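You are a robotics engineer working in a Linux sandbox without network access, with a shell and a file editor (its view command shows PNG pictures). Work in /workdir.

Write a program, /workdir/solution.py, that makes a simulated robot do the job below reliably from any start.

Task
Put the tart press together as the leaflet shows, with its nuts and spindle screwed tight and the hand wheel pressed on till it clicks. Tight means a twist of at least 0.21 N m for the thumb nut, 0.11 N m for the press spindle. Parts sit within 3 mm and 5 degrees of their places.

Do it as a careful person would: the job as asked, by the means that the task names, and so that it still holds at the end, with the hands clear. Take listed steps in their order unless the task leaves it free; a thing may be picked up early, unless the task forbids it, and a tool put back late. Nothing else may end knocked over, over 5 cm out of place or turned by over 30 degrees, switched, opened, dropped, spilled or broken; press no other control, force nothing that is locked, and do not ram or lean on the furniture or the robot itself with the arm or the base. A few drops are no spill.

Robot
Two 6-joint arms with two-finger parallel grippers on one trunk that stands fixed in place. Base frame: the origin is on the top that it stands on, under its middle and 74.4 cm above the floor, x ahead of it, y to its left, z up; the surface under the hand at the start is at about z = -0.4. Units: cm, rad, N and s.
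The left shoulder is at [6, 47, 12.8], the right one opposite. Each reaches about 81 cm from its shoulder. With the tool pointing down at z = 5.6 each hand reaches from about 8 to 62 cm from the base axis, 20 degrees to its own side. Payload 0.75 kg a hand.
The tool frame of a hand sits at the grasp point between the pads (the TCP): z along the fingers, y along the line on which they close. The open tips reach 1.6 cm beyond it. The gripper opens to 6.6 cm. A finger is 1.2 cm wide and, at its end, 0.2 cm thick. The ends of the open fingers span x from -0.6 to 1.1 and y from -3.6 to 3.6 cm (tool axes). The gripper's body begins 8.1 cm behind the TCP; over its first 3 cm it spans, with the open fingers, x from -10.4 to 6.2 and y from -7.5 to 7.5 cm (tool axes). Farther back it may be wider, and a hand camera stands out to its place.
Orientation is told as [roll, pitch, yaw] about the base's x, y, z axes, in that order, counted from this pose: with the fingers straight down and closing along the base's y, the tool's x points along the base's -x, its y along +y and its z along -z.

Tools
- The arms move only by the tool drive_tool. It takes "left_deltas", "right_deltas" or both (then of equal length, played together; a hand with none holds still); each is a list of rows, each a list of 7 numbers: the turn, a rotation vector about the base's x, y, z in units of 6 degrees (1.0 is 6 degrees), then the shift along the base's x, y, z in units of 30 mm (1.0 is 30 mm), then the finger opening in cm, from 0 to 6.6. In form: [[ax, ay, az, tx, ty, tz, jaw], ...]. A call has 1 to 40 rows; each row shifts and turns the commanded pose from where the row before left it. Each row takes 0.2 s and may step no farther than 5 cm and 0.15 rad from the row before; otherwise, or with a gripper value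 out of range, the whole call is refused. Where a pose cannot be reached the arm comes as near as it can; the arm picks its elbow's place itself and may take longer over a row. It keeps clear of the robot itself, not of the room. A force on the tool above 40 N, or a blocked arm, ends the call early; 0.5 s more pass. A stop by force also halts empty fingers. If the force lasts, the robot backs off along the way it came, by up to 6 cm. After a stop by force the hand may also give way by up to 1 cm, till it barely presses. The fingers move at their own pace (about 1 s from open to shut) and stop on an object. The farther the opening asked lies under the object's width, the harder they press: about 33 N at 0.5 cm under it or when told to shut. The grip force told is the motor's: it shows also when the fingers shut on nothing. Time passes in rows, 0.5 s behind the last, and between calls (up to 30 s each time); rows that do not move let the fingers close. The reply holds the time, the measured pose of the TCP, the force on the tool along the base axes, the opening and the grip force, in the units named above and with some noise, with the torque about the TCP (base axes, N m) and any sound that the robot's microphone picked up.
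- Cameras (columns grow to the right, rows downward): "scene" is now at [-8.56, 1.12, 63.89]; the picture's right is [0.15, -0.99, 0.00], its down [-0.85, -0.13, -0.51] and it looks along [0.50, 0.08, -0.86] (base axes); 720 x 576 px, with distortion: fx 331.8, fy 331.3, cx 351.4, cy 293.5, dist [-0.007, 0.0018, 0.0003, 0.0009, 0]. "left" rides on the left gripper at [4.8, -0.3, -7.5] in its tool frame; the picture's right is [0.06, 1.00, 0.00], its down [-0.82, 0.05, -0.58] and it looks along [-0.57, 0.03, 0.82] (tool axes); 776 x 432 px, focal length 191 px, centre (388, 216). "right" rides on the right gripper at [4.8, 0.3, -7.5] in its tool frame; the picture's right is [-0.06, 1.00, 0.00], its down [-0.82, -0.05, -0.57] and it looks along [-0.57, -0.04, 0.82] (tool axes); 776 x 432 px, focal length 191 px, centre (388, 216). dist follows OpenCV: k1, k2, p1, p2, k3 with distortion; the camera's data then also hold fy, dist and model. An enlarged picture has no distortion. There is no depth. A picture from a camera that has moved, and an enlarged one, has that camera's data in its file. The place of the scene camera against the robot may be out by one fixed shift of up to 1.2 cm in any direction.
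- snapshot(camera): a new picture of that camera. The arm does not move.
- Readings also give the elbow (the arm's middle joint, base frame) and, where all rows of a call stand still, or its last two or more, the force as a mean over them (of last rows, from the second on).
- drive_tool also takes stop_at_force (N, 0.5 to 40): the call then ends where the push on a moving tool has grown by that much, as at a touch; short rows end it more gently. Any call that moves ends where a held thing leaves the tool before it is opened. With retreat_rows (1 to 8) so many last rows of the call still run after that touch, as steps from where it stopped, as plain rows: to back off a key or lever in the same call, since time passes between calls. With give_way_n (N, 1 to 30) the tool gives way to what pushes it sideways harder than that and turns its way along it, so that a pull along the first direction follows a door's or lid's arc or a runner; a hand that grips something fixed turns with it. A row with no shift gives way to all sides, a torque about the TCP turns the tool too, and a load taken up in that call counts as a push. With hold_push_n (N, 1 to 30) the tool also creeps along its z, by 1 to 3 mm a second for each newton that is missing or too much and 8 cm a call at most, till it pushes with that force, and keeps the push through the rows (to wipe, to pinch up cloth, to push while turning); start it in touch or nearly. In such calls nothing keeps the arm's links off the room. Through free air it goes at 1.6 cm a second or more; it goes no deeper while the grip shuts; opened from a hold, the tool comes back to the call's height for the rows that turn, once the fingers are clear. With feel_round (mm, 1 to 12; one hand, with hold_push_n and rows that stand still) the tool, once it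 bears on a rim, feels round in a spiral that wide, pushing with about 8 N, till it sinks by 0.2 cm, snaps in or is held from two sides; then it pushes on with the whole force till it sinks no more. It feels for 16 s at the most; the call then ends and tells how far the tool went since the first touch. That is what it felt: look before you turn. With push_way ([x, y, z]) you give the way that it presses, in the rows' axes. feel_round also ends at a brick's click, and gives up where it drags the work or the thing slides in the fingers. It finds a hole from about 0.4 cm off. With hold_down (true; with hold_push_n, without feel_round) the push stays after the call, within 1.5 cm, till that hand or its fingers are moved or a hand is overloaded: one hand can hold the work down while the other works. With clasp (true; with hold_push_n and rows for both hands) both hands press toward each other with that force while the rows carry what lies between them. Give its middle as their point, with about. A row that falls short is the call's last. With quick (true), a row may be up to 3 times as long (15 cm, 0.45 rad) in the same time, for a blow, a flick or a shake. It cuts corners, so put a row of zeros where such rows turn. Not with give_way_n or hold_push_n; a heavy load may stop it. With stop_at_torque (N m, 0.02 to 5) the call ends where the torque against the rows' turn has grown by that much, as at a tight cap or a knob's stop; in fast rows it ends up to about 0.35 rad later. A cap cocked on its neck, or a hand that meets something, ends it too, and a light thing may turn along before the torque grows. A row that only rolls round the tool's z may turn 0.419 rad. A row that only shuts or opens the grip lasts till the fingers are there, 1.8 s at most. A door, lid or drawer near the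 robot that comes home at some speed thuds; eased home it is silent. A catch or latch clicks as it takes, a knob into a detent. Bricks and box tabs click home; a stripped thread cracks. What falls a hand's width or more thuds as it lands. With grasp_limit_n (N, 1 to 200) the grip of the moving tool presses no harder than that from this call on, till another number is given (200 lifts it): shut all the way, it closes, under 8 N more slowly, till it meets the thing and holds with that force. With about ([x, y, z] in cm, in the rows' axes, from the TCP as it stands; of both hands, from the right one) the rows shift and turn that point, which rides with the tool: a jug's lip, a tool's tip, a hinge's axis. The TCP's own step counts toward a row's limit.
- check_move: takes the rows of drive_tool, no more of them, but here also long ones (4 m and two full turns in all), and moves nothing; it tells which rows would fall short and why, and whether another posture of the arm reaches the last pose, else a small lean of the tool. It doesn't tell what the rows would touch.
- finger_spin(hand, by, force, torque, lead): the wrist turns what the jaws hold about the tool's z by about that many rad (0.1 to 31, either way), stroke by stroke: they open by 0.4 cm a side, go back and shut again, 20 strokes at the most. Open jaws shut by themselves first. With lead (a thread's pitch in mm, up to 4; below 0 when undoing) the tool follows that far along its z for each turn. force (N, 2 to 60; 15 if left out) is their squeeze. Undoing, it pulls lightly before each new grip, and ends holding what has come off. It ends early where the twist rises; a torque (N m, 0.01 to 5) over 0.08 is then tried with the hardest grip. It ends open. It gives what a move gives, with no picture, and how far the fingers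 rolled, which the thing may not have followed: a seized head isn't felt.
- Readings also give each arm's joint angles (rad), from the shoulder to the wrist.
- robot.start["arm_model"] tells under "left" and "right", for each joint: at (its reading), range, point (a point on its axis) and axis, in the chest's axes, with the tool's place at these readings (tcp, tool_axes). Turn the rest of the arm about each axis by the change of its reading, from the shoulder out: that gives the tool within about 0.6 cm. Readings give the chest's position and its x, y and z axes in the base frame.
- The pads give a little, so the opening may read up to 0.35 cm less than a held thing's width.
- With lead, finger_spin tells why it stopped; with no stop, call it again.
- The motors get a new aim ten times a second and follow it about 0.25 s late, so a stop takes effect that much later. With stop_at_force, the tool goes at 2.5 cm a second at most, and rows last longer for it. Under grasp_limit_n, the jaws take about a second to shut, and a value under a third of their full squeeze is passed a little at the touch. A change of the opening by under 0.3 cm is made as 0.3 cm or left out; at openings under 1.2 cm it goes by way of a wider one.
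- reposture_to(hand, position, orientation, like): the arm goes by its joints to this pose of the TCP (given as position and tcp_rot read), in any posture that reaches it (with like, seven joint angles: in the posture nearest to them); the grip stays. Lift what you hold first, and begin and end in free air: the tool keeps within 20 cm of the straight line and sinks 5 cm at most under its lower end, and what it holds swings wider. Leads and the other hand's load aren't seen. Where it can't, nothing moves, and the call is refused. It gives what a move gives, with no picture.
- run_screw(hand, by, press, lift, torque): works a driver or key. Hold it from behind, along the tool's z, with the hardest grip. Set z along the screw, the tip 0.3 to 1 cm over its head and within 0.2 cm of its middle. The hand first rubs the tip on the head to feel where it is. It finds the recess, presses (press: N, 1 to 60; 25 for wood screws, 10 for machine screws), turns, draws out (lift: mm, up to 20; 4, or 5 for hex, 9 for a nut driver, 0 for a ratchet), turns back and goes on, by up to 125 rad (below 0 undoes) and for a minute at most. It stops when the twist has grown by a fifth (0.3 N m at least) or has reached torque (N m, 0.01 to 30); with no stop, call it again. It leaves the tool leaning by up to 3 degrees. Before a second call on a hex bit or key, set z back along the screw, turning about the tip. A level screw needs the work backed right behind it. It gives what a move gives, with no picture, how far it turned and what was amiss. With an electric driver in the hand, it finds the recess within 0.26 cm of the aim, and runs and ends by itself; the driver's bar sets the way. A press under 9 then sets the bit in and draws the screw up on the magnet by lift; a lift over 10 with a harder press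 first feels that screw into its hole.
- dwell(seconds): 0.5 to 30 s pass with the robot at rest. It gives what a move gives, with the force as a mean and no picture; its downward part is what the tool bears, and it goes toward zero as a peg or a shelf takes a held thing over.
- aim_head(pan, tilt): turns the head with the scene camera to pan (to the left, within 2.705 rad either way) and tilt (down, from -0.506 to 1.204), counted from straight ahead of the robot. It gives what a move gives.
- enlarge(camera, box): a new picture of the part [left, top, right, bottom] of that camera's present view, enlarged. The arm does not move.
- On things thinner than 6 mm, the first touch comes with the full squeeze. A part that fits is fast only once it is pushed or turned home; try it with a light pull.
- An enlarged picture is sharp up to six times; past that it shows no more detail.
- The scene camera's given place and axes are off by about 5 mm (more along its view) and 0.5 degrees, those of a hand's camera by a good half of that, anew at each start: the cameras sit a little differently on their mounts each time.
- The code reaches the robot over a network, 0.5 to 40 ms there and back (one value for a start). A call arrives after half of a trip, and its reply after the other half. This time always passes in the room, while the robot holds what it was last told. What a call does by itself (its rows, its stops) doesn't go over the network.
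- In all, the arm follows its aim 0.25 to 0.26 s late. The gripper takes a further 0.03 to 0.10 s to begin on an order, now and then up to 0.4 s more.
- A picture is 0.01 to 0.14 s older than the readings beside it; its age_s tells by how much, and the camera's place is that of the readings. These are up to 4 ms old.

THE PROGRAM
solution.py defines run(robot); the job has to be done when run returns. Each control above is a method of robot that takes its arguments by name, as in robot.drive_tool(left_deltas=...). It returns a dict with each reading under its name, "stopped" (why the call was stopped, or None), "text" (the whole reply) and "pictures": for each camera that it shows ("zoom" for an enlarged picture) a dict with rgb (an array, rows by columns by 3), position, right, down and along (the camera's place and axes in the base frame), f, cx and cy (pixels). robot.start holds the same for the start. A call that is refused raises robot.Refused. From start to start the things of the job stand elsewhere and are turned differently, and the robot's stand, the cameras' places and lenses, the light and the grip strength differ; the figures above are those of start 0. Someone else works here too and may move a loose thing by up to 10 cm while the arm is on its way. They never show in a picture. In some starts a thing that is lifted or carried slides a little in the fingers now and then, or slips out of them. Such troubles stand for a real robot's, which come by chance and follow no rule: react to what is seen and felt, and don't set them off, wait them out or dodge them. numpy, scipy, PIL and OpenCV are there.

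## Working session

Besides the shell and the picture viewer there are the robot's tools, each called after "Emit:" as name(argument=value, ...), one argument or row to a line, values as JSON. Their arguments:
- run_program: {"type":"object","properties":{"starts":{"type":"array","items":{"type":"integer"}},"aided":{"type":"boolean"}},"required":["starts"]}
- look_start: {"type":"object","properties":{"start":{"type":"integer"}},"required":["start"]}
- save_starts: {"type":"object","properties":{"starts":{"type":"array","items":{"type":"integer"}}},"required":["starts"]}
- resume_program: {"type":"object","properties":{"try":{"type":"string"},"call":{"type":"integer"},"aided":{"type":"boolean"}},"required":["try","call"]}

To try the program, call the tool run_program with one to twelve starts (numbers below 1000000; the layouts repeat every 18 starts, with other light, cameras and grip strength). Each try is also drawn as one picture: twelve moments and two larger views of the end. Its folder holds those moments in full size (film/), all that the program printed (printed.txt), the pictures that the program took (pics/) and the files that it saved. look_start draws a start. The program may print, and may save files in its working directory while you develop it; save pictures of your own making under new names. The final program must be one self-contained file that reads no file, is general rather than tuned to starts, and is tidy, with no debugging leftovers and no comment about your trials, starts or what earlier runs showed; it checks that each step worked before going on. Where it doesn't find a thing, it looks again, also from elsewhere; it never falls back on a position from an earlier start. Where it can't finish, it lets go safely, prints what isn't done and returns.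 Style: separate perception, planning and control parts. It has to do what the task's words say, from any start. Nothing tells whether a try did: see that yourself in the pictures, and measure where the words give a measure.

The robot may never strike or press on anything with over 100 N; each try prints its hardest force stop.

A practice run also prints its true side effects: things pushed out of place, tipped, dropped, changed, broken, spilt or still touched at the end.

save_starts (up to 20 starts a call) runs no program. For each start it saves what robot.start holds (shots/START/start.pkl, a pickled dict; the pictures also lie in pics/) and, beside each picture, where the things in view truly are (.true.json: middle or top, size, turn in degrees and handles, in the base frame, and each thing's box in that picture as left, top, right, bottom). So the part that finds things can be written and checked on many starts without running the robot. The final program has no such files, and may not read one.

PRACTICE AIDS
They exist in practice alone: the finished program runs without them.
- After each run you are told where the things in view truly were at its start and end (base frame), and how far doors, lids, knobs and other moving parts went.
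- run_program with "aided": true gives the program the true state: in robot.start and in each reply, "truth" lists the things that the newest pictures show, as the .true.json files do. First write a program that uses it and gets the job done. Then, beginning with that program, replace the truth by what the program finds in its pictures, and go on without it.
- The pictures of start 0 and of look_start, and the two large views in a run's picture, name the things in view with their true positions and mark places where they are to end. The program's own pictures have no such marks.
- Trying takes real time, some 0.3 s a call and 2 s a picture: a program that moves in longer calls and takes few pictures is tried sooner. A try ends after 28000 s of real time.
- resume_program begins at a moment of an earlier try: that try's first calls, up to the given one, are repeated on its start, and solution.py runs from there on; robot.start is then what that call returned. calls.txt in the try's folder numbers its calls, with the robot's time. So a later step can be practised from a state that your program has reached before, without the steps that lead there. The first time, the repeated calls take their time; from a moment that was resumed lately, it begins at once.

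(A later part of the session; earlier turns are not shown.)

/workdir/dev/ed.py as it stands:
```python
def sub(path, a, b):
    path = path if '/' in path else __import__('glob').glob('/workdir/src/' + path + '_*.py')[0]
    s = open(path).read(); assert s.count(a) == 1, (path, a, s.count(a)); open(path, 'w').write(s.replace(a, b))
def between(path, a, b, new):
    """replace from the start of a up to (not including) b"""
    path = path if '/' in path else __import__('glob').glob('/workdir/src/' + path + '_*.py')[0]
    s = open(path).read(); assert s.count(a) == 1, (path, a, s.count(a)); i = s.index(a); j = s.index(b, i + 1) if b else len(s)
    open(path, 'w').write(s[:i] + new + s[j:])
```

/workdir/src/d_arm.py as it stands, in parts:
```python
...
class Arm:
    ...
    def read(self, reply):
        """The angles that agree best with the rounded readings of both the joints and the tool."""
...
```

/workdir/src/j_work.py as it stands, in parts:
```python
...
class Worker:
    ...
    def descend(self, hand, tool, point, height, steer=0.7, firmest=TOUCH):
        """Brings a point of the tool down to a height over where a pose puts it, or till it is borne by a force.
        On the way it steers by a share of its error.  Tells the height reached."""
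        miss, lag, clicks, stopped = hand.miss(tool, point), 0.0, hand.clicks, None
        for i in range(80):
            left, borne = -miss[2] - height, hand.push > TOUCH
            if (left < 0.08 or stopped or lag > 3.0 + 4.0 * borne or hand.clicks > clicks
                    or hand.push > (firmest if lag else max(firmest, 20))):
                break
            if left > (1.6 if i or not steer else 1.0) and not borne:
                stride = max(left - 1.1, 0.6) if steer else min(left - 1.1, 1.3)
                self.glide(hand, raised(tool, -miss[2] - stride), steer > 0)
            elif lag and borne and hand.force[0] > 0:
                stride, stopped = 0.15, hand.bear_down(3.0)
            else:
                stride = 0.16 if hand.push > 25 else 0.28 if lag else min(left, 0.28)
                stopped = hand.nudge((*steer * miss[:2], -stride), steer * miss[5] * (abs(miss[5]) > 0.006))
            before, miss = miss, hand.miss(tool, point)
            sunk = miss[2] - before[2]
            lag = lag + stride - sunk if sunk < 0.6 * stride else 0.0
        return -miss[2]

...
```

```bash
cd /workdir && cat src/f_world.py; cat dev/debug.py; ls dev
```

```text
# ======================================================================
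# Perception: where things, hands and cameras truly are
# ======================================================================

MAP_LOW, MAP_SIZE = np.array([-40.0, -90.0]), (135, 200)
WALL = 100.0
MAP_CELLS = np.stack([*np.mgrid[:MAP_SIZE[0], :MAP_SIZE[1]], np.zeros(MAP_SIZE)], -1) + np.r_[MAP_LOW, 0]


class Linked:
    """A pose, and how its twist depends on the world's unknowns."""

    def __init__(self, frame, slopes):
        self.pose, self.slopes = frame, slopes

    def then(self, step):
        return Linked(self.pose @ step, adjoint(inverse(step)) @ self.slopes)

    def seen_from(self, other):
        step = inverse(other.pose) @ self.pose
        return Linked(step, self.slopes - adjoint(inverse(step)) @ other.slopes)


class Thing:
    """A part of the kit.  Its holder is the table (None), a hand's name or the base; its place is where it is fitted."""

    def __init__(self, kind, slot):
        self.kind, self.shape, self.slot = kind, SHAPES[kind], slot
        self.holder, self.local, self.known, self.place = None, np.eye(4), False, None
        self.grip, self.score, self.stopovers = GRIPS.get(kind), 0.0, 0
        self.handled = self.suspect = False


class World:
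    """One Kalman filter over the poses of all things and the errors of arms and cameras.

    Its axes are those of the base frame, but the table's top is at z = 0.  Beside it there is a map of how high
    foreign things stand and where the table is bare, a list of the postures in which something went wrong, and one
    of the finds that a close look has refuted.
    """

    WOBBLE = np.array([0.05, 0.05, 0.05, 0.002, 0.002, 0.002])
    SEEN = 0.45

    def __init__(self, start):
        self.arms = {hand: Arm(start, hand) for hand in HANDS}
        self.angles = {hand: self.arms[hand].read(start) for hand in HANDS}
        self.openings = {hand: start[hand + "_grip_width"] for hand in HANDS}
        self.mounts = {hand: inverse(read_tool(start, hand)) @ Picture(hand, start["pictures"][hand]).stated
                       for hand in HANDS}
        spreads = {"stand": (0, 0, 0.8, 0, 0, 0), "head": (0.7, 0.7, 0.7, 0, 0, 0),
                   ("mount", "scene"): (0.4, 0.4, 0.7, 0.008, 0.008, 0.008)}
        for hand in HANDS:
            spreads["foot", hand] = (0.3, 0.3, 0.3, 0.005, 0.005, 0)
            spreads["offsets", hand] = np.radians([1.0, 1.2, 1.2, 3.0, 2.0, 2.5])
            spreads["sag", hand] = np.radians([0.1, 0.6, 0.6, 0.5, 0.5, 0.1])
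            spreads["wobble", hand] = self.WOBBLE
            spreads["mount", hand] = (0.18, 0.18, 0.28, 0.005, 0.005, 0.005)
        kinds = [kind for kind, count in COUNTS.items() for _ in range(count)]
        slots = [slice(6 * i, 6 * i + 6) for i in range(len(spreads) + len(kinds))]
        self.slots = dict(zip(spreads, slots))
        self.things = [Thing(kind, slot) for kind, slot in zip(kinds, slots[len(spreads):])]
        self.base, self.block = self.of_kind("base")[0], self.of_kind("block")[0]
        self.covariance = np.diag(np.r_[np.concatenate(list(spreads.values())), np.zeros(6 * len(kinds))] ** 2)
        self.mean = np.zeros(len(self.covariance))
        self.heights, self.bare, self.clutter = np.zeros(MAP_SIZE), np.zeros(MAP_SIZE, bool), np.zeros(MAP_SIZE, bool)
        self.mishaps, self.refuted = [], []

    def of_kind(self, kind):
        return [thing for thing in self.things if thing.kind == kind]

    def known(self):
        return [thing for thing in self.things if thing.known]

    # ---- poses

    def _table(self):
        return Linked(np.eye(4), np.zeros((6, len(self.mean))))

    def _erring(self, linked, slot):
        result = linked.then(nudged(np.eye(4), self.mean[slot]))
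        result.slopes[:, slot] += np.eye(6)
        return result

    def _stand(self):
        return self._erring(self._table().then(pose(0.5 * UP)), self.slots["stand"])

    def _foot(self, hand):
        shoulder = self.arms[hand].shoulder
        return self._erring(self._stand().then(pose(shoulder)), self.slots["foot", hand]).then(pose(-shoulder))

    def _loads(self, hand, angles):
        """For each joint, what its error grows with."""
        return np.r_[angles[0], self.arms[hand].levers(angles)[1:5], angles[5]]

    def _joint_errors(self, hand, angles):
        return self.mean[self.slots["offsets", hand]] + self.mean[self.slots["sag", hand]] * self._loads(hand, angles)

    def _tool(self, hand, angles):
        true = angles + self._joint_errors(hand, angles)
        frame = self.arms[hand].forward(true)
        result = self._foot(hand).then(frame)
        slopes = (frame[:3, :3].T @ self.arms[hand].jacobian(true).reshape(2, 3, 6)).reshape(6, 6)
        result.slopes[:, self.slots["offsets", hand]] += slopes
        result.slopes[:, self.slots["sag", hand]] += slopes * self._loads(hand, angles)
        return self._erring(result, self.slots["wobble", hand])

    def _camera(self, picture):
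        if picture.camera == "scene":
            stated = self._erring(self._stand(), self.slots["head"]).then(picture.stated)
        else:
            stated = self._tool(picture.camera, self.angles[picture.camera]).then(self.mounts[picture.camera])
        return self._erring(stated, self.slots["mount", picture.camera])

    def _link(self, body):
        if body is None:
            return self._table()
        if body in HANDS:
            return self._tool(body, self.angles[body])
        return self._erring(self._link(body.holder).then(body.local), body.slot)

    def pose(self, body):
        """The pose of a thing, or of a hand's tool."""
        return self._link(body).pose

    def camera(self, picture):
        return self._camera(picture).pose

    def foot(self, hand):
        return self._foot(hand).pose

    def kinematics(self, hand):
        """The arm with its errors as they are now known."""
        return TrueArm(self.arms[hand], self.foot(hand), functools.partial(self._joint_errors, hand),
                       nudged(np.eye(4), self.mean[self.slots["wobble", hand]]))

    def doubt(self, body, other=None):
        """The standard deviations of one body's twist as seen from another."""
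        slopes = self._link(body).seen_from(self._link(other)).slopes
        return np.sqrt(np.maximum(np.diag(slopes @ self.covariance @ slopes.T), 0))

    # ---- events

    def arm_moved(self, hand, angles, opening):
        kept = np.exp(-np.abs(angles - self.angles[hand]).sum())
        slot = self.slots["wobble", hand]
        self.mean[slot] *= kept
        self.covariance[slot] *= kept
        self.covariance[:, slot] *= kept
        self.covariance[slot, slot] += np.diag(self.WOBBLE ** 2 * (1 - kept ** 2))
        self.angles[hand], self.openings[hand] = angles, opening

    def chart(self, heights, bare):
        """Takes up a new map.  Clutter is the table's far rim, and what stands in the map beside the untouched kit."""
        self.heights, self.bare = heights, bare
        untouched = all(thing.known and not thing.handled for thing in self.things)
        self.clutter = (heights > 0 if untouched else self.clutter) | morphed(heights == WALL, cv2.MORPH_DILATE, 4)

    def put(self, thing, holder, frame, spread):
        """Starts afresh on a thing that is believed to be at the given pose."""
        thing.local, thing.holder, thing.known = inverse(self.pose(holder)) @ frame, holder, True
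        self.mean[thing.slot] = self.covariance[thing.slot] = self.covariance[:, thing.slot] = 0
        self.loosen(thing, spread)

    def forget(self, thing):
        thing.holder, thing.known, thing.place, thing.score = None, False, None, 0.0

    def loosen(self, thing, spread):
        """Allows that a thing has shifted and turned by so much, in its holder's axes; if held, about the grip."""
        pivot = pose(UP * thing.grip.height) if thing.holder in HANDS else np.eye(4)
        ways = adjoint(pivot) @ np.kron(np.eye(2), thing.local[:3, :3].T) * spread
        self.covariance[thing.slot, thing.slot] += ways @ ways.T

    # ---- pictures

    def robot_pieces(self, hand):
        """The corners of convex pieces that enclose an arm."""
        tool = self.pose(hand)
        shoulder, _, elbow, wrist = self.kinematics(hand).joints(self.angles[hand])[:4]
        return ([carried(tool, box_corners(*box)) for box in BODY_BOXES]
                + [beam_corners(shoulder, elbow, 3.0), beam_corners(elbow, wrist, 3.5),
                   box_corners((-6.5, -6.5, -10), (6.5, 6.5, 3)) + shoulder])

    def cover_robot(self, picture):
        back = inverse(self.camera(picture))
        for box in TRUNK_BOXES:
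            picture.cover(carried(back, box_corners(*box)), 0)
        for hand in HANDS:
            pieces = [carried(self.pose(hand), piece) for piece in finger_pieces(self.openings[hand])]
            for piece in pieces + (self.robot_pieces(hand) if hand != picture.camera else []):
                picture.cover(carried(back, piece), 0.012 if hand == picture.camera else 0.006)
        return picture

    def shown_edges(self, picture, shape, frame, but=None, most=300):
        """The edges of a shape at some pose that the picture can show, and their share of all that face it."""
        camera = self.camera(picture)
        seen = inverse(camera) @ frame
        eye, middle = inverse(seen)[:3, 3], carried(seen, shape.middle)
        leeway = picture.size / 2 + 2 * shape.bound * picture.focal / max(middle[2] - shape.bound, 0.1)
        if middle[2] < -shape.bound or (np.abs(picture.pixels(middle) - picture.size / 2) > leeway).any():
            return np.zeros((0, 11)), 0.0
        edges = shape.edges(eye, float(np.clip(5 * np.linalg.norm(middle) / picture.focal, 0.02 * shape.bound + 0.06, 1)))
        lifted = edges[:, :3] + 0.05 * edges[:, 6:9]
        facing = ~shape.hides(lifted, eye)
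        edges, lifted = edges[facing], carried(frame, lifted[facing])
        points = carried(seen, edges[:, :3])
        shown = picture.cells(picture.pixels(points))[2] & (points[:, 2] > 2.5)
        for other in self.known():
            if other is not but and shown.any():
                back = inverse(self.pose(other))
                shown[shown] = ~other.shape.hides(carried(back, lifted[shown]), carried(back, camera[:3, 3]))
        share = edges[shown, 9].sum() / max(edges[:, 9].sum(), 1)
        edges = edges[shown]
        return edges[np.linspace(0, len(edges) - 1, min(most, len(edges))).astype(int)], share

    def fit_fingers(self, picture):
        """Finds how a hand's camera sits from the fingers in its picture, which must not be covered yet."""
        hand = picture.camera
        return self._fit(picture, {hand: finger_edges(self.openings[hand])}, True)[hand]

    def fit(self, picture, things, search=True, most=10):
        """Corrects the estimate by a picture.  Tells for each thing in view what share of its edges was met."""
        shown = {thing: self.shown_edges(picture, thing.shape, self.pose(thing), thing)[0] for thing in things}
        ranked = sorted(shown, key=lambda thing: -shown[thing][:, 9].sum())[:most]
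        shown = {thing: shown[thing] for thing in ranked if shown[thing][:, 9].sum() >= 8}
        return self._fit(picture, shown, search) if shown else {}

    def fit_press(self, picture, things):
        """The same for the base and the things on it.  If they fit badly, it tries whether the base has been shifted."""
        before = self.mean, self.covariance, [thing.local for thing in self.things]
        for shift, clearly in ((0.0, 0.62), (0.6, 0.75), (0.0, 0.0)):
            self.mean, self.covariance = before[0].copy(), before[1].copy()
            for thing, local in zip(self.things, before[2]):
                thing.local = local
            self.loosen(self.base, np.multiply(shift, (1, 1, 0, 0, 0, 0.07)))
            seen = self.fit(picture, things)
            if seen.get(self.base, 1) >= clearly:
                return seen

    def _play(self, picture, body, edges):
        """The covariance of what a body's shape may be off by: a twist and a swelling.  Its size says little of depth."""
        size = 10 if body in HANDS else body.shape.bound
        ray = np.zeros(7)
        if body not in HANDS:
            eye = carried(inverse(self.pose(body)), self.camera(picture)[:3, 3])
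            ray[:3] = (eye - body.shape.middle) * (0.03 + edges[:, 10].max()) / size
        return np.diag(np.square([0.012] * 3 + [0.012 / size] * 3 + [0.6])) + np.outer(ray, ray)

    def _fit(self, picture, shown, search):
        prior, bodies = self.mean.copy(), list(shown)
        parts = [slice(7 * i, 7 * i + 7) for i in range(len(bodies))]
        play = block_diag(*[self._play(picture, body, shown[body]) for body in bodies])
        own, met = np.zeros(len(play)), np.ones(len(bodies))
        rounds = [None] * search + [(4.0, 2.8, 2.0), (1.6, 1.1, 0.7, 0.4, 0.2), (0.3, 0.0, 0.0)]
        for doubts in rounds:
            camera = self._camera(picture)
            links = [self._link(body).seen_from(camera) for body in bodies]
            slopes = np.concatenate([np.pad(link.slopes, ((0, 1), (0, 0))) for link in links])
            gain = self.covariance @ slopes.T
            spread = slopes @ gain + play
            outlines = [Outline(picture, nudged(link.pose, own[part][:6]), shown[body])
                        for body, link, part in zip(bodies, links, parts)]
            now = slopes @ (self.mean - prior) + own
            drawn = now * (np.arange(len(now)) % 7 < 6)
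            if doubts is None:
                pull = coarse_match(picture, outlines, spread)
            else:
                trusted = met >= self.SEEN * (doubts is rounds[-1])
                for outline in outlines:
                    outline.probe(picture, 2 * doubts[0] + 2)
                for doubt in doubts:
                    stiffness, force = np.zeros_like(spread), np.zeros(len(now))
                    for i in np.flatnonzero(trusted):
                        part = parts[i]
                        stiffness[part, part], force[part], met[i] = outlines[i].pull((now - drawn)[part], doubt)
                    softness = np.linalg.inv(np.eye(len(now)) + stiffness @ spread)
                    pull = softness @ (force + stiffness @ now)
                    now = spread @ pull
            self.mean, own = prior + gain @ pull, play @ pull
        self.covariance -= gain @ softness @ stiffness @ gain.T
        self.covariance = (self.covariance + self.covariance.T) / 2
        for thing in self.things:
            thing.local = nudged(thing.local, self.mean[thing.slot])
            self.mean[thing.slot] = 0
        return dict(zip(bodies, met))


def coarse_match(picture, outlines, spread):
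    """Tries the three ways in which the outlines may be farthest off.  Gives the best as a pull on the spread."""
    values, vectors = np.linalg.eigh(spread)
    root = vectors * np.sqrt(values)
    flow = np.concatenate([outline.flow @ root[7 * i:7 * i + 6] for i, outline in enumerate(outlines)])
    _, sizes, ways = np.linalg.svd(flow.reshape(-1, len(root)) / np.sqrt(len(flow)), full_matrices=False)
    if sizes[0] < 2.0:
        return np.zeros(len(root))
    step = max(2.0, np.cbrt(np.prod(6.4 * sizes[:3]) / 12000), sizes[0] / 10)
    counts = np.floor(3.2 * sizes[:3] / step)
    grid = np.array(list(itertools.product(*[np.arange(-n, n + 1) * step / size for n, size in zip(counts, sizes)])))
    grid = grid[np.linalg.norm(grid, axis=1) < 3.7]
    some = slice(None, None, 1 + len(flow) // 300)
    pixels, normals, weights = (np.concatenate([getattr(outline, name) for outline in outlines])[some]
                                for name in ("pixels", "normals", "weights"))
    moves = (flow[some] @ ways[:3].T).astype(np.float32)
    row, column, shown = picture.cells(pixels.astype(np.float32) + np.einsum("nij,gj->gni", moves, grid.astype(np.float32)))
    layers = picture.edge_layers(int(np.clip(max(0.8 * step, np.linalg.norm(sizes[3:])), 2, 7)))
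    scores = np.where(shown, layers[layer_of(normals), row, column], 40) @ weights / weights.sum() / 255
    best = grid[np.argmax(scores - 0.006 * (grid ** 2).sum(1))]
    return vectors @ (best @ ways[:3] / np.sqrt(values))




# ---- development hooks
import pickle, time, traceback, os, sys
np.set_printoptions(suppress=True, linewidth=200, precision=2)
DBG = dict(n=0, t0=time.time(), t=0, pic=0)
def log(*a):
    with open('log.txt', 'a') as f: print(f"{DBG['n']}|{DBG['t']:.0f}", *a, file=f)
class Spy:
    def __init__(s, r): s.r = r; s.start = r.start; s.Refused = r.Refused
    def __getattr__(s, name):
        def f(**k):
            DBG['n'] += 1; r = getattr(s.r, name)(**k); DBG['t'] = r.get('time_s', DBG['t'])
            odd = {a: b for a, b in r.items() if not a.startswith(('left', 'right', 'chest', 'head', 'time', 'text', 'pictures', 'truth', 'stopped', 'stops so'))}
            if r.get('stopped') or odd and name not in ('enlarge', 'snapshot') or 'sound' in r['text'] or 'hear' in r['text']:
                log('!', name, {a: b for a, b in k.items() if 'deltas' not in a}, r.get('stopped'), odd, r['text'].split('time_s')[0][:400])
            if 'truth' in r: DBG['truth'] = r['truth']
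            return r
        return f
def draw(w, pic, met):
    im = pic.rgb.copy(); back = inverse(w.camera(pic))
    cv2.drawContours(im, cv2.findContours(pic.covered, cv2.RETR_LIST, cv2.CHAIN_APPROX_SIMPLE)[0], -1, (0, 160, 255), 1)
    for t in w.known():
        e = w.shown_edges(pic, t.shape, w.pose(t), t)[0]
        if not len(e): continue
        px = pic.pixels(carried(back @ w.pose(t), e[:, :3]))
        for p, k in zip(px, e[:, 9]): cv2.circle(im, tuple(np.rint(p * 8).astype(int)), 5, (255, 0, 255) if k == 1 else (0, 255, 255), -1, cv2.LINE_AA, 3)
        if t in met:
            for c, k in (((0, 0, 0), 3), ((255, 255, 255), 1)): cv2.putText(im, f'{t.kind} {met[t]:.2f}', (int(px[:, 0].min()), max(12, int(px[:, 1].min()) - 3)), 0, .42, c, k)
    os.makedirs('ov', exist_ok=True); cv2.imwrite(f"ov/{DBG['n']:04d}.jpg", im[..., ::-1])
def wrap(cls, name, before=None, after=None):
    old = getattr(cls, name)
    def new(self, *a, **k):
        c = before(self, *a, **k) if before else None
        r = old(self, *a, **k)
        if after: after(self, r, c, *a, **k)
        return r
    setattr(cls, name, new)
U = np.array([10, 10, 10, 57.3, 57.3, 57.3])
def f1(v): return '[' + ' '.join(f'{x:.1f}' for x in v) + ']'
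def told(T): return f1(np.r_[T[:3, 3] * 10, np.degrees(np.arcsin(T[:2, 2])), np.degrees(yaw_of(T))])
wrap(Worker, 'picture', after=lambda s, r, c, *a, **k: DBG.update(last=r))
def after_look(s, r, c, hand, focus=(), *a, **k):
    draw(s.world, DBG['last'], r); w = s.world
    log('  look', 'tool', f1(twist_between(c[0], hand.tool) * U), f"base {r.get(w.base, 0):.2f}", f1((twist_between(c[1], w.pose(w.base)) * U)[[0, 1, 5]]), *[f"{t.kind} {r.get(t, 0):.2f} {f1(twist_between(p, t.local) * U)}" for t, p in zip(focus, c[2])])
wrap(Worker, 'look', lambda s, hand, focus=(), *a, **k: (hand.tool, s.world.pose(s.world.base), [t.local for t in focus]), after_look)
def after_detect(s, r, c, view, *a, **k):
    pic = view.picture
    draw(s.world, pic, {}); log('detect', pic.camera, 'missing', [t.kind for t in s.world.things if not t.known], 'new', *[f'{t.kind}{f1(s.world.pose(t)[:2, 3])}{t.score:.2f}' for t in s.world.known() if t not in c])
wrap(Worker, 'detect', lambda s, *a, **k: s.world.known(), after_detect)
wrap(Worker, 'calibrate', after=lambda s, r, c, h: log('calibrated', h.name, np.degrees(s.world.mean[s.world.slots['offsets', h.name]]), s.world.mean[s.world.slots['mount', h.name]] * U, s.world.doubt(h.name) * U))
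wrap(Worker, 'descend', lambda s, *a: DBG['n'], lambda s, r, c, h, t, p, z, *a: log('  desc', DBG['n'] - c, f'to {z:.2f} got {r:.2f}', f1((h.miss(t, p) * U)[[0, 1, 3, 4, 5]]), f1(h.reply[h.name + '_ft_force'])))
wrap(Fitter, 'grip', lambda s, t, c, *a: log('take', t.kind, c.hand, f'cost {c.cost:.1f}', told(c.tool), f1(s.room(s.hands[c.hand]).solve(c.tool))), lambda s, r, c, t, *a: log('  took', f'{r.opening:.2f}', r.reply[r.name + '_grip_force']))
wrap(Fitter, 'release', lambda s, h, *a: h.load, lambda s, r, c, *a: log('put', c.kind, c.holder and 'on ' + getattr(c.holder, 'kind', 'hand'), told(c.local)))
def rec(s, r, c, control, **k):
    with open('rec.pkl', 'ab') as f: pickle.dump(dict(n=DBG['n'], hand=s.name, control=control, by=sys._getframe(3).f_code.co_name, aim=s.aim.copy(), q=s.angles.copy(), tool=s.tool, load=s.load and s.load.kind, r={a: b for a, b in r.items() if a not in ('pictures', 'truth')}, k=k), f)
wrap(Hand, 'call', after=rec)
wrap(World, 'forget', lambda s, t: log('FORGET', t.kind, told(s.pose(t))))
_si = Setback.__init__
def _sinit(s, *a): _si(s, *a); log('SETBACK', *a)
Setback.__init__ = _sinit
def save(s, *a, **k):
    w = s.world; ix = lambda h: w.things.index(h) if isinstance(h, Thing) else h
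    os.makedirs('st', exist_ok=True); log('STEP', *[getattr(x, 'kind', x) for x in a])
    pickle.dump(dict(n=DBG['n'], start=s.robot.start if not os.path.exists('st/first.pkl') else None, mean=w.mean, cov=w.covariance, angles=w.angles, openings=w.openings, things=[(ix(t.holder), t.local, t.known, t.place) for t in w.things], terrain=(w.heights, w.bare), hands={n: (h.aim, h.jaw) for n, h in s.hands.items()}, done=getattr(s, 'done', None)), open(f"st/{DBG['n']}.pkl", 'wb'))
    if not os.path.exists('st/first.pkl'): os.link(f"st/{DBG['n']}.pkl", 'st/first.pkl')
def restore(robot, path):
    d = pickle.load(open(path, 'rb')); robot.start = pickle.load(open(os.path.dirname(path) + '/first.pkl', 'rb'))['start']; s = Fitter(robot); w = s.world
    w.mean, w.covariance, w.angles, w.openings, (w.heights, w.bare), DBG['n'] = d['mean'], d['cov'], d['angles'], d['openings'], d['terrain'], d['n']
    if d['done'] is not None: s.done = d['done']
    for t, (h, t.local, t.known, t.place) in zip(w.things, d['things']): t.holder = w.things[h] if isinstance(h, int) else h
    for n, h in s.hands.items(): h.aim, h.jaw = d['hands'][n]
    w.clutter = (w.heights > 0) | morphed(w.heights == WALL, cv2.MORPH_DILATE, 4)
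    for t in w.things:
        if not t.known: s.in_doubt = True
        t.handled = not t.known or bool(t.holder)
    return s
wrap(Fitter, 'accomplish', lambda s, st, x: save(s, st, x))
wrap(Fitter, 'recover', after=lambda s, *a: save(s, 'recovered'))
wrap(Fitter, 'tighten', lambda s, *a: DBG['n'], lambda s, r, c, h, t, *a: log('tighten', r, DBG['n'] - c, h.twist, told(t.local), f'lean {np.degrees(angle_between(-h.tool[:3, 2], UP)):.0f}', f1(h.angles)))
wrap(Worker, 'rummage', lambda s, t, *a, **k: t.score, lambda s, r, c, t, *a, **k: t.score > c and log('RUMMAGED', t.kind, told(t.local), t.score))
wrap(Fitter, 'steady', lambda s, *a: DBG['n'], lambda s, r, c, *a: DBG['n'] - c > 1 and log('  steady', DBG['n'] - c))
wrap(Fitter, 'press', after=lambda s, r, c, t, *a: log('pressed', told(t.local)))
def print(*a, **k):
    if k or not str(a[0]).startswith('Setback'): __import__('builtins').print(*a, **k)
wrap(Fitter, 'assemble', after=lambda s, *a: save(s))
_run = run
def run(robot):
    try:
        if RESUME: (globals().get('experiment') or Fitter.assemble)(restore(Spy(robot), RESUME))
        else: _run(Spy(robot))
    except Exception: log(traceback.format_exc()[-900:]); print('EXC')
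    log('END real', round(time.time() - DBG['t0']), 'cpu', round(time.process_time()), 'MB', __import__('resource').getrusage(0).ru_maxrss // 1000)
base0.py
cal0.py
cal1.py
cal2.py
cal3.py
cal4.py
carve.py
col.py
debug.py
dry.py
dry2.py
e1.py
e2.py
e3.py
e4.py
e5.py
e6.py
ed.py
fing.pkl
fing.py
fing2.py
fr.py
fr2.py
fr3.py
geo.py
hand0.pkl
hand1.pkl
hand2.pkl
ih.py
jd.py
kin1.py
kin2.py
lib.py
ls.py
ng.py
p1.py
p2.py
pf.py
plot.py
pp.py
pr.py
pr2.py
r1.py
r2.py
r3.py
r4.py
r5.py
ra.py
rl.py
rr.py
sa.py
sa2.py
sa3.py
sa4.py
sa5.py
sa6.py
sa7.py
sc.py
scene0.pkl
scene1.pkl
scene2.pkl
sl.py
sp.py
stock.py
t1.py
t2.py
t3.py
t4.py
t5.py
t6.py
t7.py
t8.py
t9.py
tm.py
tm2.py
tw.py
x1.py
x1a.py
x2.py
x3.py
x4.py
x5.py
x_drop.py
x_drop2.py
x_nut.py
x_only.py
x_plate.py
x_rep.py
x_strip.py
x_top.py
x_undo.py
x_upto.py
xh.py
```

```bash
cd /workdir && python - <<'E'
exec(open('/workdir/dev/ed.py').read())
sub('j', "lag = lag + stride - sunk if sunk < 0.6 * stride else 0.0", "lag = lag + stride - sunk if sunk < min(0.6 * stride, 0.25) else 0.0")
E
cat src/g_detect.py; grep -n "spring" runs/052_start134/log.txt | head -60
```

```text
# ======================================================================
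# Perception: finding things and free room on the table
# ======================================================================

FINE_SHIFTS = np.mgrid[-4:5, -4:5, :1].reshape(3, -1).T * 0.17


def map_index(points):
    cells = np.clip(np.rint(points[..., :2] - MAP_LOW).astype(int), 0, np.array(MAP_SIZE) - 1)
    return cells[..., 0], cells[..., 1]


def morphed(mask, operation, radius):
    return cv2.morphologyEx(mask.astype(np.uint8), operation, disc(radius)) > 0


def within(points, low, high):
    return ((points[..., :len(low)] >= low) & (points[..., :len(low)] <= high)).all(-1)


@functools.lru_cache(maxsize=None)
def sketch(shape, direction):
    """A few of the edges that a shape shows from afar."""
    eye = 50 * unit(np.array(direction) + 0.01)
    edges = shape.edges(eye, 0.35 + 0.08 * shape.bound)
    return edges[~shape.hides(edges[:, :3] + 0.05 * edges[:, 6:9], eye)]


class Find:
    def __init__(self, kind, frame, score):
        self.kind, self.pose, self.score = kind, frame, score
        self.skin = carried(frame, SHAPES[kind].skin)

    def overlaps(self, skin):
        near = cKDTree(skin).query(self.skin, distance_upper_bound=0.6)[0] < 0.6
        return near.sum() > 0.25 * min(len(skin), len(self.skin))

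    def is_pierced(self, skin):
        shape = SHAPES[self.kind]
        core = 0.55 * np.abs(shape.skin - shape.middle).max(0)
        return within(carried(inverse(self.pose), skin) - shape.middle, -core, core).any()


class View:
    """A picture in which things are looked for on the table: first by colour, then by their edges."""

    GOOD_SCORE = 0.6

    def __init__(self, world, picture):
        self.world, self.picture = world, picture
        self.layers = functools.lru_cache(picture.edge_layers)
        self._refresh(world.known())
        logs = np.log(cv2.GaussianBlur(picture.rgb, (0, 0), 1.2).astype(np.float32) + 10)
        red, green, blue = cv2.split(logs - self._table_tone(logs))
        light, warm, tint = (red + green + blue) / 3, red - blue, np.abs(red + blue - 2 * green)
        shade = np.clip(-light, 0, 1)
        contrast = cv2.morphologyEx(light, cv2.MORPH_GRADIENT, disc(3))
        plain = (warm > -1.1) & (tint < 0.45) & (light > -1.3)
        pale = plain & ((warm < -0.07) | (light > 0.15))
        self.masks = {
            "green": (red - green < -0.3) & (green - blue > -0.45) & (green > -1.3),
            "blue": (green - blue < -0.35) & (warm < -0.75) & (blue > -0.6),
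            "yellow": (green - blue > 0.4) & (red - green < 0.7) & (red > -1.2),
            "red": red - green > 0.55,
            "dark": np.maximum(red, green) < -0.5,
            "brown": (warm > -0.1) & (light < -0.15) | (warm > 0.12),
            "pale": pale,
            "metal": pale | plain & (contrast > 0.2) & (warm < 0.25),
            "printed": morphed(contrast > 0.3, cv2.MORPH_DILATE, 8),
            "table": (light > -0.75) & (light < 0.25) & (warm > -0.15) & (warm < 0.13 + 1.1 * shade)
            & (tint < 0.09 + 0.3 * shade) & (contrast < 0.25),
            "foreign": (contrast > 0.3) | (tint > 0.4) | (light < -0.9)}

    def _refresh(self, known):
        """Takes up what the world has learnt about the camera, and which things are not to be looked among."""
        self.back = inverse(self.world.camera(self.picture))
        self.projection = np.r_[np.c_[self.picture.focal * np.eye(2), self.picture.centre], [UP]] @ self.back[:3]
        self.free = np.pad((~self.taken(known, 0.3) & (self.picture.covered == 0))[2:-2, 2:-2], 2)

    def _flat_cells(self, points):
        if not points.size:
            return np.zeros(points.shape[:-1], int)
        pixels = cv2.perspectiveTransform(points.reshape(-1, 1, 3).astype(np.float32), self.projection)
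        column, row = (np.clip(pixels[..., i] + 0.5, 0, self.picture.size[i] - 1).astype(np.int32) for i in (0, 1))
        return (row * int(self.picture.size[0]) + column).reshape(points.shape[:-1])

    def cells(self, points):
        seen = carried(self.back, points)
        row, column, shown = self.picture.cells(self.picture.pixels(seen))
        return row, column, shown & (seen[..., 2] > 2.5)

    def _table_tone(self, logs):
        """The colour of the bare table at each pixel, followed outward from the middle of the work place."""
        row, column, shown = self.cells(MAP_CELLS)
        colours = cv2.blur(logs, (5, 5))[row, column]
        inner = shown & within(MAP_CELLS, (0, -30), (50, 55))
        if inner.sum() < 50:
            return np.median(logs, (0, 1))
        tone = np.broadcast_to(np.median(colours[inner], 0), colours.shape)
        for _ in range(12):
            off = colours - tone
            light = off.mean(2, keepdims=True)
            weights = inner * np.exp(-(light[..., 0] / 0.25) ** 2 - (((off - light) / 0.06) ** 2).sum(2))
            sums = cv2.GaussianBlur(np.dstack([colours * weights[..., None], weights]), (0, 0), 4)
            tone = (sums[..., :3] + 1e-4 * tone) / (sums[..., 3:] + 1e-4)
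            inner = shown & morphed(morphed(weights > 0.3, cv2.MORPH_OPEN, 1), cv2.MORPH_DILATE, 6)
        ground = np.array([[0, 1, MAP_LOW[0]], [1, 0, MAP_LOW[1]], [0, 0, 0], [0, 0, 1]])
        return cv2.warpPerspective(tone.astype(np.float32), self.projection @ ground,
                                   tuple(map(int, self.picture.size)), borderMode=cv2.BORDER_REPLICATE)

    def taken(self, things, margin):
        """The pixels that show some things."""
        mask = np.zeros(self.picture.rgb.shape[:2], np.uint8)
        for thing in things:
            frame = self.back @ self.world.pose(thing)
            for solid in thing.shape.solids:
                points = carried(frame, solid.skin(2.0))
                points = points[points[:, 2] > 2.5]
                if len(points):
                    hull = cv2.convexHull(self.picture.pixels(points).astype(np.int32))
                    cv2.fillConvexPoly(mask, hull, 1)
                    cv2.polylines(mask, [hull], True, 1, 1 + int(2 * margin * self.picture.focal / points[:, 2].mean()))
        return mask > 0

    def find(self, things, rests_of, low=(-12, -60), high=(80, 95), among=(), allows=bool):
        """The poses of as many of the things as are found between two corners, in the rests that rests_of gives.
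        They may lie among some of the known things where a test allows it, but clear of the others."""
        known = [thing for thing in self.world.known() if thing not in among]
        self._refresh(known)
        finds = [find for kind in dict.fromkeys(thing.kind for thing in things) for rest in rests_of(kind)
                 for find in self._candidates(kind, rest, low, high)
                 if find.score > self.GOOD_SCORE - 0.05 * (kind == "spindle") and self._is_credible(find) and allows(find)]
        skins, found = [carried(self.world.pose(thing), thing.shape.skin) for thing in known], {}
        for find in sorted(finds, key=lambda find: -find.score - 0.03 * (find.pose[2, 2] > 0.99)):
            waiting = [thing for thing in things if thing.kind == find.kind and thing not in found]
            if waiting and not any(find.overlaps(skin) for skin in skins):
                found[waiting[0]] = find
                skins.append(find.skin)
        return found

    def belies(self, thing):
        """Whether a thing's place is in plain view, but doesn't show its colour."""
        frame = self.world.pose(thing)
        edges, share = self.world.shown_edges(self.picture, thing.shape, frame, thing)
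        inside = carried(frame, edges[:, :3] - 0.4 * unit(edges[:, :3] - thing.shape.middle))
        return share > 0.7 and self.masks[COLOURS[thing.kind]].take(self._flat_cells(inside)).mean() < 0.4

    def _is_credible(self, find):
        """Whether a find is on the table, clear of its clutter, and has not been looked at twice in vain."""
        world, place = self.world, find.pose[:3, 3]
        return (sum(kind == find.kind and flat_distance(place, other) < 1.5 for kind, other in world.refuted) < 2
                and (not world.bare.any() or morphed(world.bare, cv2.MORPH_DILATE, 12)[map_index(place)])
                and not world.clutter[map_index(place)])

    def _share(self, points, mask):
        cells = self._flat_cells(points)
        shown = self.free.take(cells)
        return (mask.take(cells) & shown).sum(-1) / np.maximum(shown.sum(-1), 0.3 * points.shape[-2])

    def _candidates(self, kind, rest, low, high):
        shape, mask = SHAPES[kind], self.masks[COLOURS[kind]]
        step, yaws, tipped = 0.5 + 0.01 * shape.bound, np.zeros(1), abs(rest[2, 2]) < 0.99
        if kind == "leaflet":
            yaws, low, high = np.arange(-0.3, 0.31, 0.03), (35, -20), (75, 60)
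        elif tipped or not shape.round:
            yaws = np.arange(0, np.pi * (1 + tipped), 0.7 / shape.bound)
        probes = carried(rest, shape.skin[np.random.default_rng(0).permutation(len(shape.skin))[:24]])
        middle, on_table = carried(rest, shape.middle), carried(rest, shape.skin)[:, 2].min() < 0.2
        inside, outside = probes - 0.25 * unit(probes - middle), probes + 3.5 * unit((probes - middle) * (1, 3, 0))
        row, column, shown = self.cells(MAP_CELLS + middle)
        coloured = morphed(mask & self.free, cv2.MORPH_OPEN, 3)[row, column] & shown
        places = np.mgrid[low[0]:high[0]:step, low[1]:high[1]:step, :1].reshape(3, -1).T
        places = places[morphed(coloured, cv2.MORPH_DILATE, 1 + int(shape.bound / 2))[map_index(places)]]
        tries = []
        for yaw in yaws:
            turn = about_z(yaw).T
            kept = places[self._share(places[:, None] + inside[:6] @ turn, mask) > 0.3]
            shares = (self._share(kept[:, None] + inside @ turn, mask)
                      - 0.6 * self._share(kept[:, None] + outside @ turn, mask) * (kind != "leaflet"))
            kept, shares = kept[shares > 0.33], shares[shares > 0.33]
            patches = np.floor(kept[:, :2] / 30) @ (1, 100)
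            for patch in np.unique(patches):
                chosen = np.flatnonzero(patches == patch)
                chosen = chosen[np.argsort(-shares[chosen])[:800]]
                group, centre = kept[chosen], kept[chosen].mean(0)
                scores = (self._edge_scores(shape, upright(centre, yaw) @ rest, group - centre, [0], 5)[0]
                          + 0.4 * shares[chosen])
                for _ in range(4):
                    best = np.argmax(scores)
                    tries.append((scores[best], upright(group[best], yaw) @ rest))
                    scores = scores - 9 * (np.linalg.norm(group - group[best], axis=1) < 2)
        turns, finer = np.array([0, -0.25, 0.25, -0.5, 0.5])[:1 + 4 * (len(yaws) > 1)] / shape.bound, []
        for _, frame in sorted(tries, key=lambda entry: -entry[0])[:10 + len(yaws)]:
            scores = self._edge_scores(shape, frame, FINE_SHIFTS, turns, 2)
            turn, shift = np.unravel_index(np.argmax(scores), scores.shape)
            finer.append((scores.max(), pose(frame[:3, 3] + FINE_SHIFTS[shift], about_z(turns[turn]) @ frame[:3, :3])))
        for _, frame in sorted(finer, key=lambda entry: -entry[0])[:7]:
            frame, score = self._settle(shape, frame)
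            colour, table = (self._share(carried(frame @ inverse(rest), points), self.masks[name])
                             for points, name in ((inside, COLOURS[kind]), (outside, "table")))
            yield Find(kind, frame, score - 0.6 * max(0.65 - colour, 0) - 0.2 * max(0.5 - table, 0) * on_table)

    def _edge_scores(self, shape, frame, shifts, turns, slack):
        """For each turn and shift of a pose: how many of the shape's edges have their like nearby."""
        edges = sketch(shape, tuple(np.rint(4 * unit(inverse(self.back @ frame)[:3, 3]))))
        layer = layer_of(Outline(self.picture, self.back @ frame, edges).normals)
        points = np.array([edges[:, :3] @ (about_z(turn) @ frame[:3, :3]).T for turn in turns]) + frame[:3, 3]
        cells = self._flat_cells(points.astype(np.float32)[:, None] + shifts.astype(np.float32)[:, None])
        values = np.where(self.free.take(cells), self.layers(slack).take(cells + layer * self.free.size), 90)
        return values @ edges[:, 9] / edges[:, 9].sum() / 255

    def _settle(self, shape, frame):
        """Slides a shape on the table till its edges fit.  Gives its pose and how well they do."""
        height, score = frame[2, 3], 0.0
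        for doubts in ((2.0, 1.6, 1.2), (0.9, 0.6, 0.4, 0.2)):
            edges, share = self.world.shown_edges(self.picture, shape, frame, most=200)
            if edges[:, 9].sum() < 8:
                return frame, 0.0
            outline = Outline(self.picture, self.back @ frame, edges)
            outline.probe(self.picture, 2 * doubts[0] + 2)
            ways = np.diag([0, 0, 0, 0, 0, 0, 0.6])
            ways[:6, :6] = np.kron(np.eye(2), frame[:3, :3].T) * (1, 1, 0.04 * shape.bound, 0.01, 0.01, 0.2)
            change = np.zeros(7)
            for doubt in doubts:
                stiffness, force, _ = outline.pull(ways @ change, doubt)
                change += np.linalg.solve(ways.T @ stiffness @ ways + np.eye(7), ways.T @ force - change)
            change = ways @ change
            frame = nudged(frame, change[:6])
            row, column, _ = self.picture.cells(outline.pixels + outline.flow @ change[:6])
            aligned = np.average(self.layers(1)[layer_of(outline.normals), row, column], weights=outline.weights) / 255
            score = (outline.clearness(change) + aligned) / 2 - 0.4 * max(0.6 - share, 0)
        ray = frame[:3, 3] - inverse(self.back)[:3, 3]
        return shifted(frame, ray * (height - frame[2, 3]) / ray[2]), score + 0.008 * min(shape.bound, 15)

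    def _heights(self, cells, plain):
        """How high things may stand on some cells of the map before they would hide pixels of plain table."""
        heights = np.zeros(MAP_SIZE)
        row, column, shown = self.cells(MAP_CELLS[cells][:, None] + np.outer(np.arange(1, 27, 0.25), UP))
        heights[cells] = 1 + 0.25 * np.cumprod(~(plain[row, column] & shown), 1).sum(1)
        return cv2.dilate(heights, disc(2)) * cells

    def terrain(self):
        """For each cell of the map: how high anything foreign may stand there, and whether it is bare table."""
        self._refresh(self.world.known())
        row, column, shown = self.cells(MAP_CELLS)
        taken = self.taken(self.world.known(), 1.0)[row, column]
        plain = morphed(self.masks["table"], cv2.MORPH_ERODE, 2)
        bare = plain[row, column] & shown & ~taken
        labels = cv2.connectedComponents(morphed(bare, cv2.MORPH_OPEN, 1).astype(np.uint8), connectivity=4)[1]
        table = (labels > 0) & np.isin(labels, labels[within(MAP_CELLS, (5, -30), (45, 55))])
        places = np.concatenate([MAP_CELLS[table]] + [carried(self.world.pose(thing), thing.shape.skin) + 4
                                                     for thing in self.world.known()])
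        axes = self.world.pose(self.world.of_kind("leaflet")[0])[:3, :2]
        outside = (MAP_CELLS @ axes - (places @ axes).max(0)).max(2)
        own = np.any([within(MAP_CELLS, arm.shoulder[:2] - 14, arm.shoulder[:2] + 14)
                      for arm in self.world.arms.values()], 0)
        open_ground = shown & ~taken & ~own & (MAP_CELLS[..., 0] > 8) & (outside < -5)
        foreign = morphed(self.masks["foreign"], cv2.MORPH_DILATE, 4)[row, column] & open_ground
        rising = morphed(morphed(foreign, cv2.MORPH_CLOSE, 3) & open_ground & ~table, cv2.MORPH_OPEN, 1)
        heights = np.maximum(self._heights(rising, plain), WALL * (outside > 1))
        inside = cv2.fillConvexPoly(np.zeros(MAP_SIZE, np.uint8), cv2.convexHull(np.argwhere(table)[:, ::-1].copy()), 1)
        return heights, (inside > 0) & (heights == 0) & (table | taken)


1:9|11 detect scene missing [] new leaflet[54.8 4.0]0.71 base[39.3 8.0]0.91 peg[23.4 -12.4]0.94 peg[38.7 19.7]0.92 die[44.2 -6.2]0.89 die[31.0 -23.2]0.88 tin[28.9 -37.7]0.91 tin[34.4 -7.1]0.87 spring[18.7 -14.0]0.90 spring[9.8 -16.3]0.89 plate[24.4 34.1]0.93 bush[18.6 -1.8]0.86 bush[45.5 23.3]0.84 punch[19.2 -34.5]0.84 punch[40.9 -21.9]0.81 bar[10.6 15.5]0.97 bridge[34.1 39.8]1.01 nut[50.0 31.3]0.93 nut[10.2 28.8]0.87 spindle[56.0 37.0]0.79 wheel[46.7 -31.4]0.81 block[42.3 42.5]0.98
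117:330|433 STEP spring -9.7
118:330|433 take spring left cost 2.6 [187.7 -137.5 71.4 5.3 -23.3 103.1] [-1.4 0.7 1.0 -0.0 1.0 -0.1]
119:332|437   look tool [-0.2 -0.4 0.0 -0.1 0.2 0.1] base 0.00 [-0.0 -0.0 -0.0] spring 0.94 [-0.3 0.3 0.0 0.0 0.0 0.0]
122:341|447   look tool [-0.2 -0.2 -0.0 -0.0 0.1 -0.0] base 0.00 [-0.0 -0.0 -0.0] spring 0.92 [0.0 -1.7 -0.4 -0.7 -0.1 -0.0]
123:343|451   look tool [0.1 -0.3 -0.2 -0.0 -0.1 0.1] base 0.87 [-0.0 -0.1 -0.0] spring 0.90 [0.2 -0.8 -0.9 -0.5 -0.1 -0.0]
125:349|456   look tool [0.1 -0.0 -0.0 -0.0 -0.0 0.0] base 0.84 [0.1 -0.1 -0.0] spring 0.91 [0.2 -0.6 -0.6 -0.1 -0.1 -0.0]
128:370|479   look tool [-0.1 0.3 0.3 0.1 -0.1 0.1] base 0.86 [0.0 -0.1 0.0] spring 0.94 [0.8 -0.9 1.0 -0.9 0.3 0.0]
129:370|479 put spring on base [-96.0 -0.7 22.8 0.1 1.0 14.3]
130:371|481 STEP spring 9.7
131:371|481 take spring left cost 3.1 [99.9 -160.4 71.4 1.5 -23.9 93.7] [-1.5 0.8 1.0 -0.0 1.0 -0.0]
132:373|514   look tool [0.1 -0.1 0.1 0.0 0.1 0.0] base 0.00 [-0.0 0.0 0.0] spring 0.94 [-0.2 0.6 0.0 0.0 0.0 0.0]
135:382|524   look tool [-0.0 0.0 0.0 -0.0 -0.0 0.0] base 0.00 [0.0 -0.0 -0.0] spring 0.94 [0.4 -1.6 -0.7 -0.7 -0.2 0.0]
136:384|528   look tool [-0.3 -0.1 -0.1 0.0 -0.1 0.1] base 0.84 [0.2 0.1 -0.0] spring 0.94 [-0.2 -1.8 -0.8 -0.7 0.1 0.0]
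138:390|534   look tool [-0.3 -0.0 0.1 0.1 0.0 0.1] base 0.90 [0.1 0.1 0.0] spring 0.93 [-0.0 -1.1 0.1 -0.3 0.0 0.0]
142:399|543   look tool [-0.2 0.2 -0.0 0.0 -0.0 0.0] base 0.85 [0.2 0.0 -0.1] spring 0.92 [-0.1 1.7 0.7 1.3 0.0 0.0]
146:411|555   look tool [-0.2 0.1 0.1 0.1 0.0 0.1] base 0.87 [-0.0 0.1 0.1] spring 0.94 [0.2 -0.2 -1.2 0.4 -0.2 0.1]
149:426|573 SETBACK the spring doesn't go home
151:431|585   look tool [0.3 0.3 0.1 0.0 -0.0 0.1] base 0.00 [0.0 -0.0 -0.0] spring 0.77 [0.2 -0.2 1.3 -0.2 -0.1 0.0]
154:444|598   look tool [2.3 -3.0 -0.4 0.1 -0.0 0.3] base 0.00 [0.5 -2.2 -0.3] spring 0.74 [2.0 -1.8 -0.0 0.0 0.1 0.0]
155:444|598 put spring None [448.2 551.9 -0.0 -0.1 0.0 175.1]
156:444|598 take spring left cost 3.1 [449.4 546.1 69.4 -4.9 23.4 102.3] [0.0 0.3 1.8 0.4 1.2 1.1]
157:446|605   look tool [-0.0 -0.4 -0.1 -0.1 0.1 0.0] base 0.00 [-0.1 -0.1 -0.0] spring 0.65 [-0.9 -3.4 -0.0 0.0 -0.0 -0.0]
158:447|605   look tool [0.1 -0.0 -0.2 -0.0 0.0 0.0] base 0.00 [-0.0 -0.0 -0.0] spring 0.92 [3.5 -14.7 -0.1 0.8 0.2 0.0]
160:455|615 SETBACK the spring was missed by the fingers
162:458|618 take spring left cost 3.2 [442.1 563.0 69.3 14.2 18.3 53.9] [0.1 0.1 2.1 0.4 0.7 2.0]
163:460|621   look tool [-0.2 -0.1 -0.2 -0.0 0.1 0.1] base 0.00 [-0.0 -0.0 -0.0] spring 0.92 [-0.0 -4.5 -0.4 0.0 0.0 0.0]
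165:469|632 SETBACK the spring was missed by the fingers
167:471|634 take spring left cost 3.4 [450.8 568.5 68.9 -18.3 13.9 141.0] [0.1 0.4 1.6 0.2 1.4 0.7]
168:473|639   look tool [0.3 -0.3 0.2 -0.0 0.0 0.0] base 0.00 [0.0 0.0 -0.0] spring 0.90 [0.7 -2.1 -0.5 -0.0 -0.0 0.0]
170:480|647 SETBACK the spring was missed by the fingers
172:482|650 take spring left cost 3.9 [444.9 568.5 68.3 3.1 23.0 82.9] [0.1 0.2 1.9 0.4 1.0 1.5]
173:484|653   look tool [0.2 -0.3 -0.3 0.0 0.0 -0.0] base 0.00 [-0.0 0.0 -0.0] spring 0.92 [-0.4 -1.3 -0.4 -0.0 -0.0 -0.0]
175:492|663 SETBACK the spring was missed by the fingers
177:494|665 take spring left cost 4.1 [441.9 571.5 67.9 17.2 15.6 44.1] [0.2 0.1 2.1 0.3 0.6 2.2]
178:496|668   look tool [-0.3 0.1 0.2 0.1 -0.0 0.1] base 0.00 [0.0 0.0 0.0] spring 0.91 [-0.1 -0.0 -0.5 -0.1 0.0 -0.0]
180:503|677 SETBACK the spring was missed by the fingers
182:505|679 take spring left cost 4.3 [451.0 571.8 67.5 -18.3 14.0 141.0] [0.1 0.4 1.6 0.2 1.4 0.7]
183:507|684   look tool [0.2 -0.3 0.1 0.0 0.0 0.0] base 0.00 [0.0 0.0 0.0] spring 0.92 [0.6 -0.0 -0.5 0.0 -0.0 0.0]
185:514|692 SETBACK the spring was missed by the fingers
187:516|695 take spring left cost 4.8 [445.0 569.7 67.0 3.1 23.0 82.9] [0.1 0.2 1.9 0.4 1.0 1.5]
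188:518|698   look tool [0.1 -0.0 -0.4 0.0 -0.0 -0.0] base 0.00 [-0.0 0.0 0.0] spring 0.93 [-0.2 -0.8 -0.3 -0.0 -0.0 -0.0]
190:525|707 SETBACK the spring was missed by the fingers
192:528|710 take spring left cost 1.8 [446.5 573.1 68.2 -4.3 34.9 -82.4] [0.0 0.3 1.8 0.6 1.2 -2.1]
193:530|719   look tool [-0.1 0.2 -0.0 0.0 -0.0 -0.0] base 0.00 [0.0 0.0 0.0] spring 0.65 [1.0 1.2 -0.1 0.8 -2.3 0.0]
194:531|719   look tool [-0.1 -0.0 -0.2 0.0 -0.0 -0.0] base 0.00 [0.0 -0.0 -0.0] spring 0.83 [-0.5 7.8 -1.8 0.5 -1.4 0.0]
196:539|729 SETBACK the spring was missed by the fingers
198:541|732 take spring left cost 4.0 [448.9 568.2 66.9 -21.0 12.0 -34.4] [0.2 0.5 1.5 0.2 1.5 -2.5]
199:543|736   look tool [0.5 0.3 0.1 -0.0 -0.0 -0.0] base 0.00 [-0.0 0.0 0.0] spring 0.77 [-1.3 -3.4 -0.8 0.4 0.1 0.0]
201:551|745 SETBACK the spring was missed by the fingers
203:553|748 take spring left cost 4.8 [444.2 569.4 64.2 18.5 11.7 34.4] [0.2 0.1 2.1 0.2 0.6 2.5]
204:556|766   look tool [-0.0 -0.1 0.3 0.1 0.0 0.0] base 0.00 [0.0 0.0 -0.0] spring 0.91 [1.7 -2.2 -0.9 0.1 0.1 -0.0]
206:563|774 SETBACK the spring was missed by the fingers
208:566|778 take spring left cost 2.0 [445.4 572.7 64.8 21.7 24.8 -131.0] [0.1 0.1 2.2 0.8 0.6 -1.5]
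209:568|787   look tool [-0.3 -0.4 -0.1 -0.0 -0.0 0.0] base 0.00 [-0.0 0.0 0.0] spring 0.81 [3.5 -0.6 -0.9 0.3 0.4 -0.0]
211:575|795 SETBACK the spring was missed by the fingers
213:578|799 take spring left cost 2.5 [442.1 573.1 63.7 3.2 6.1 63.3] [0.3 0.2 1.9 0.0 1.0 2.2]
214:580|810   look tool [0.2 -0.1 -0.3 -0.1 0.0 0.0] base 0.00 [0.0 0.0 0.0] spring 0.86 [-1.6 -2.8 -0.8 0.1 -0.2 0.0]
216:587|818 SETBACK the spring was missed by the fingers
```

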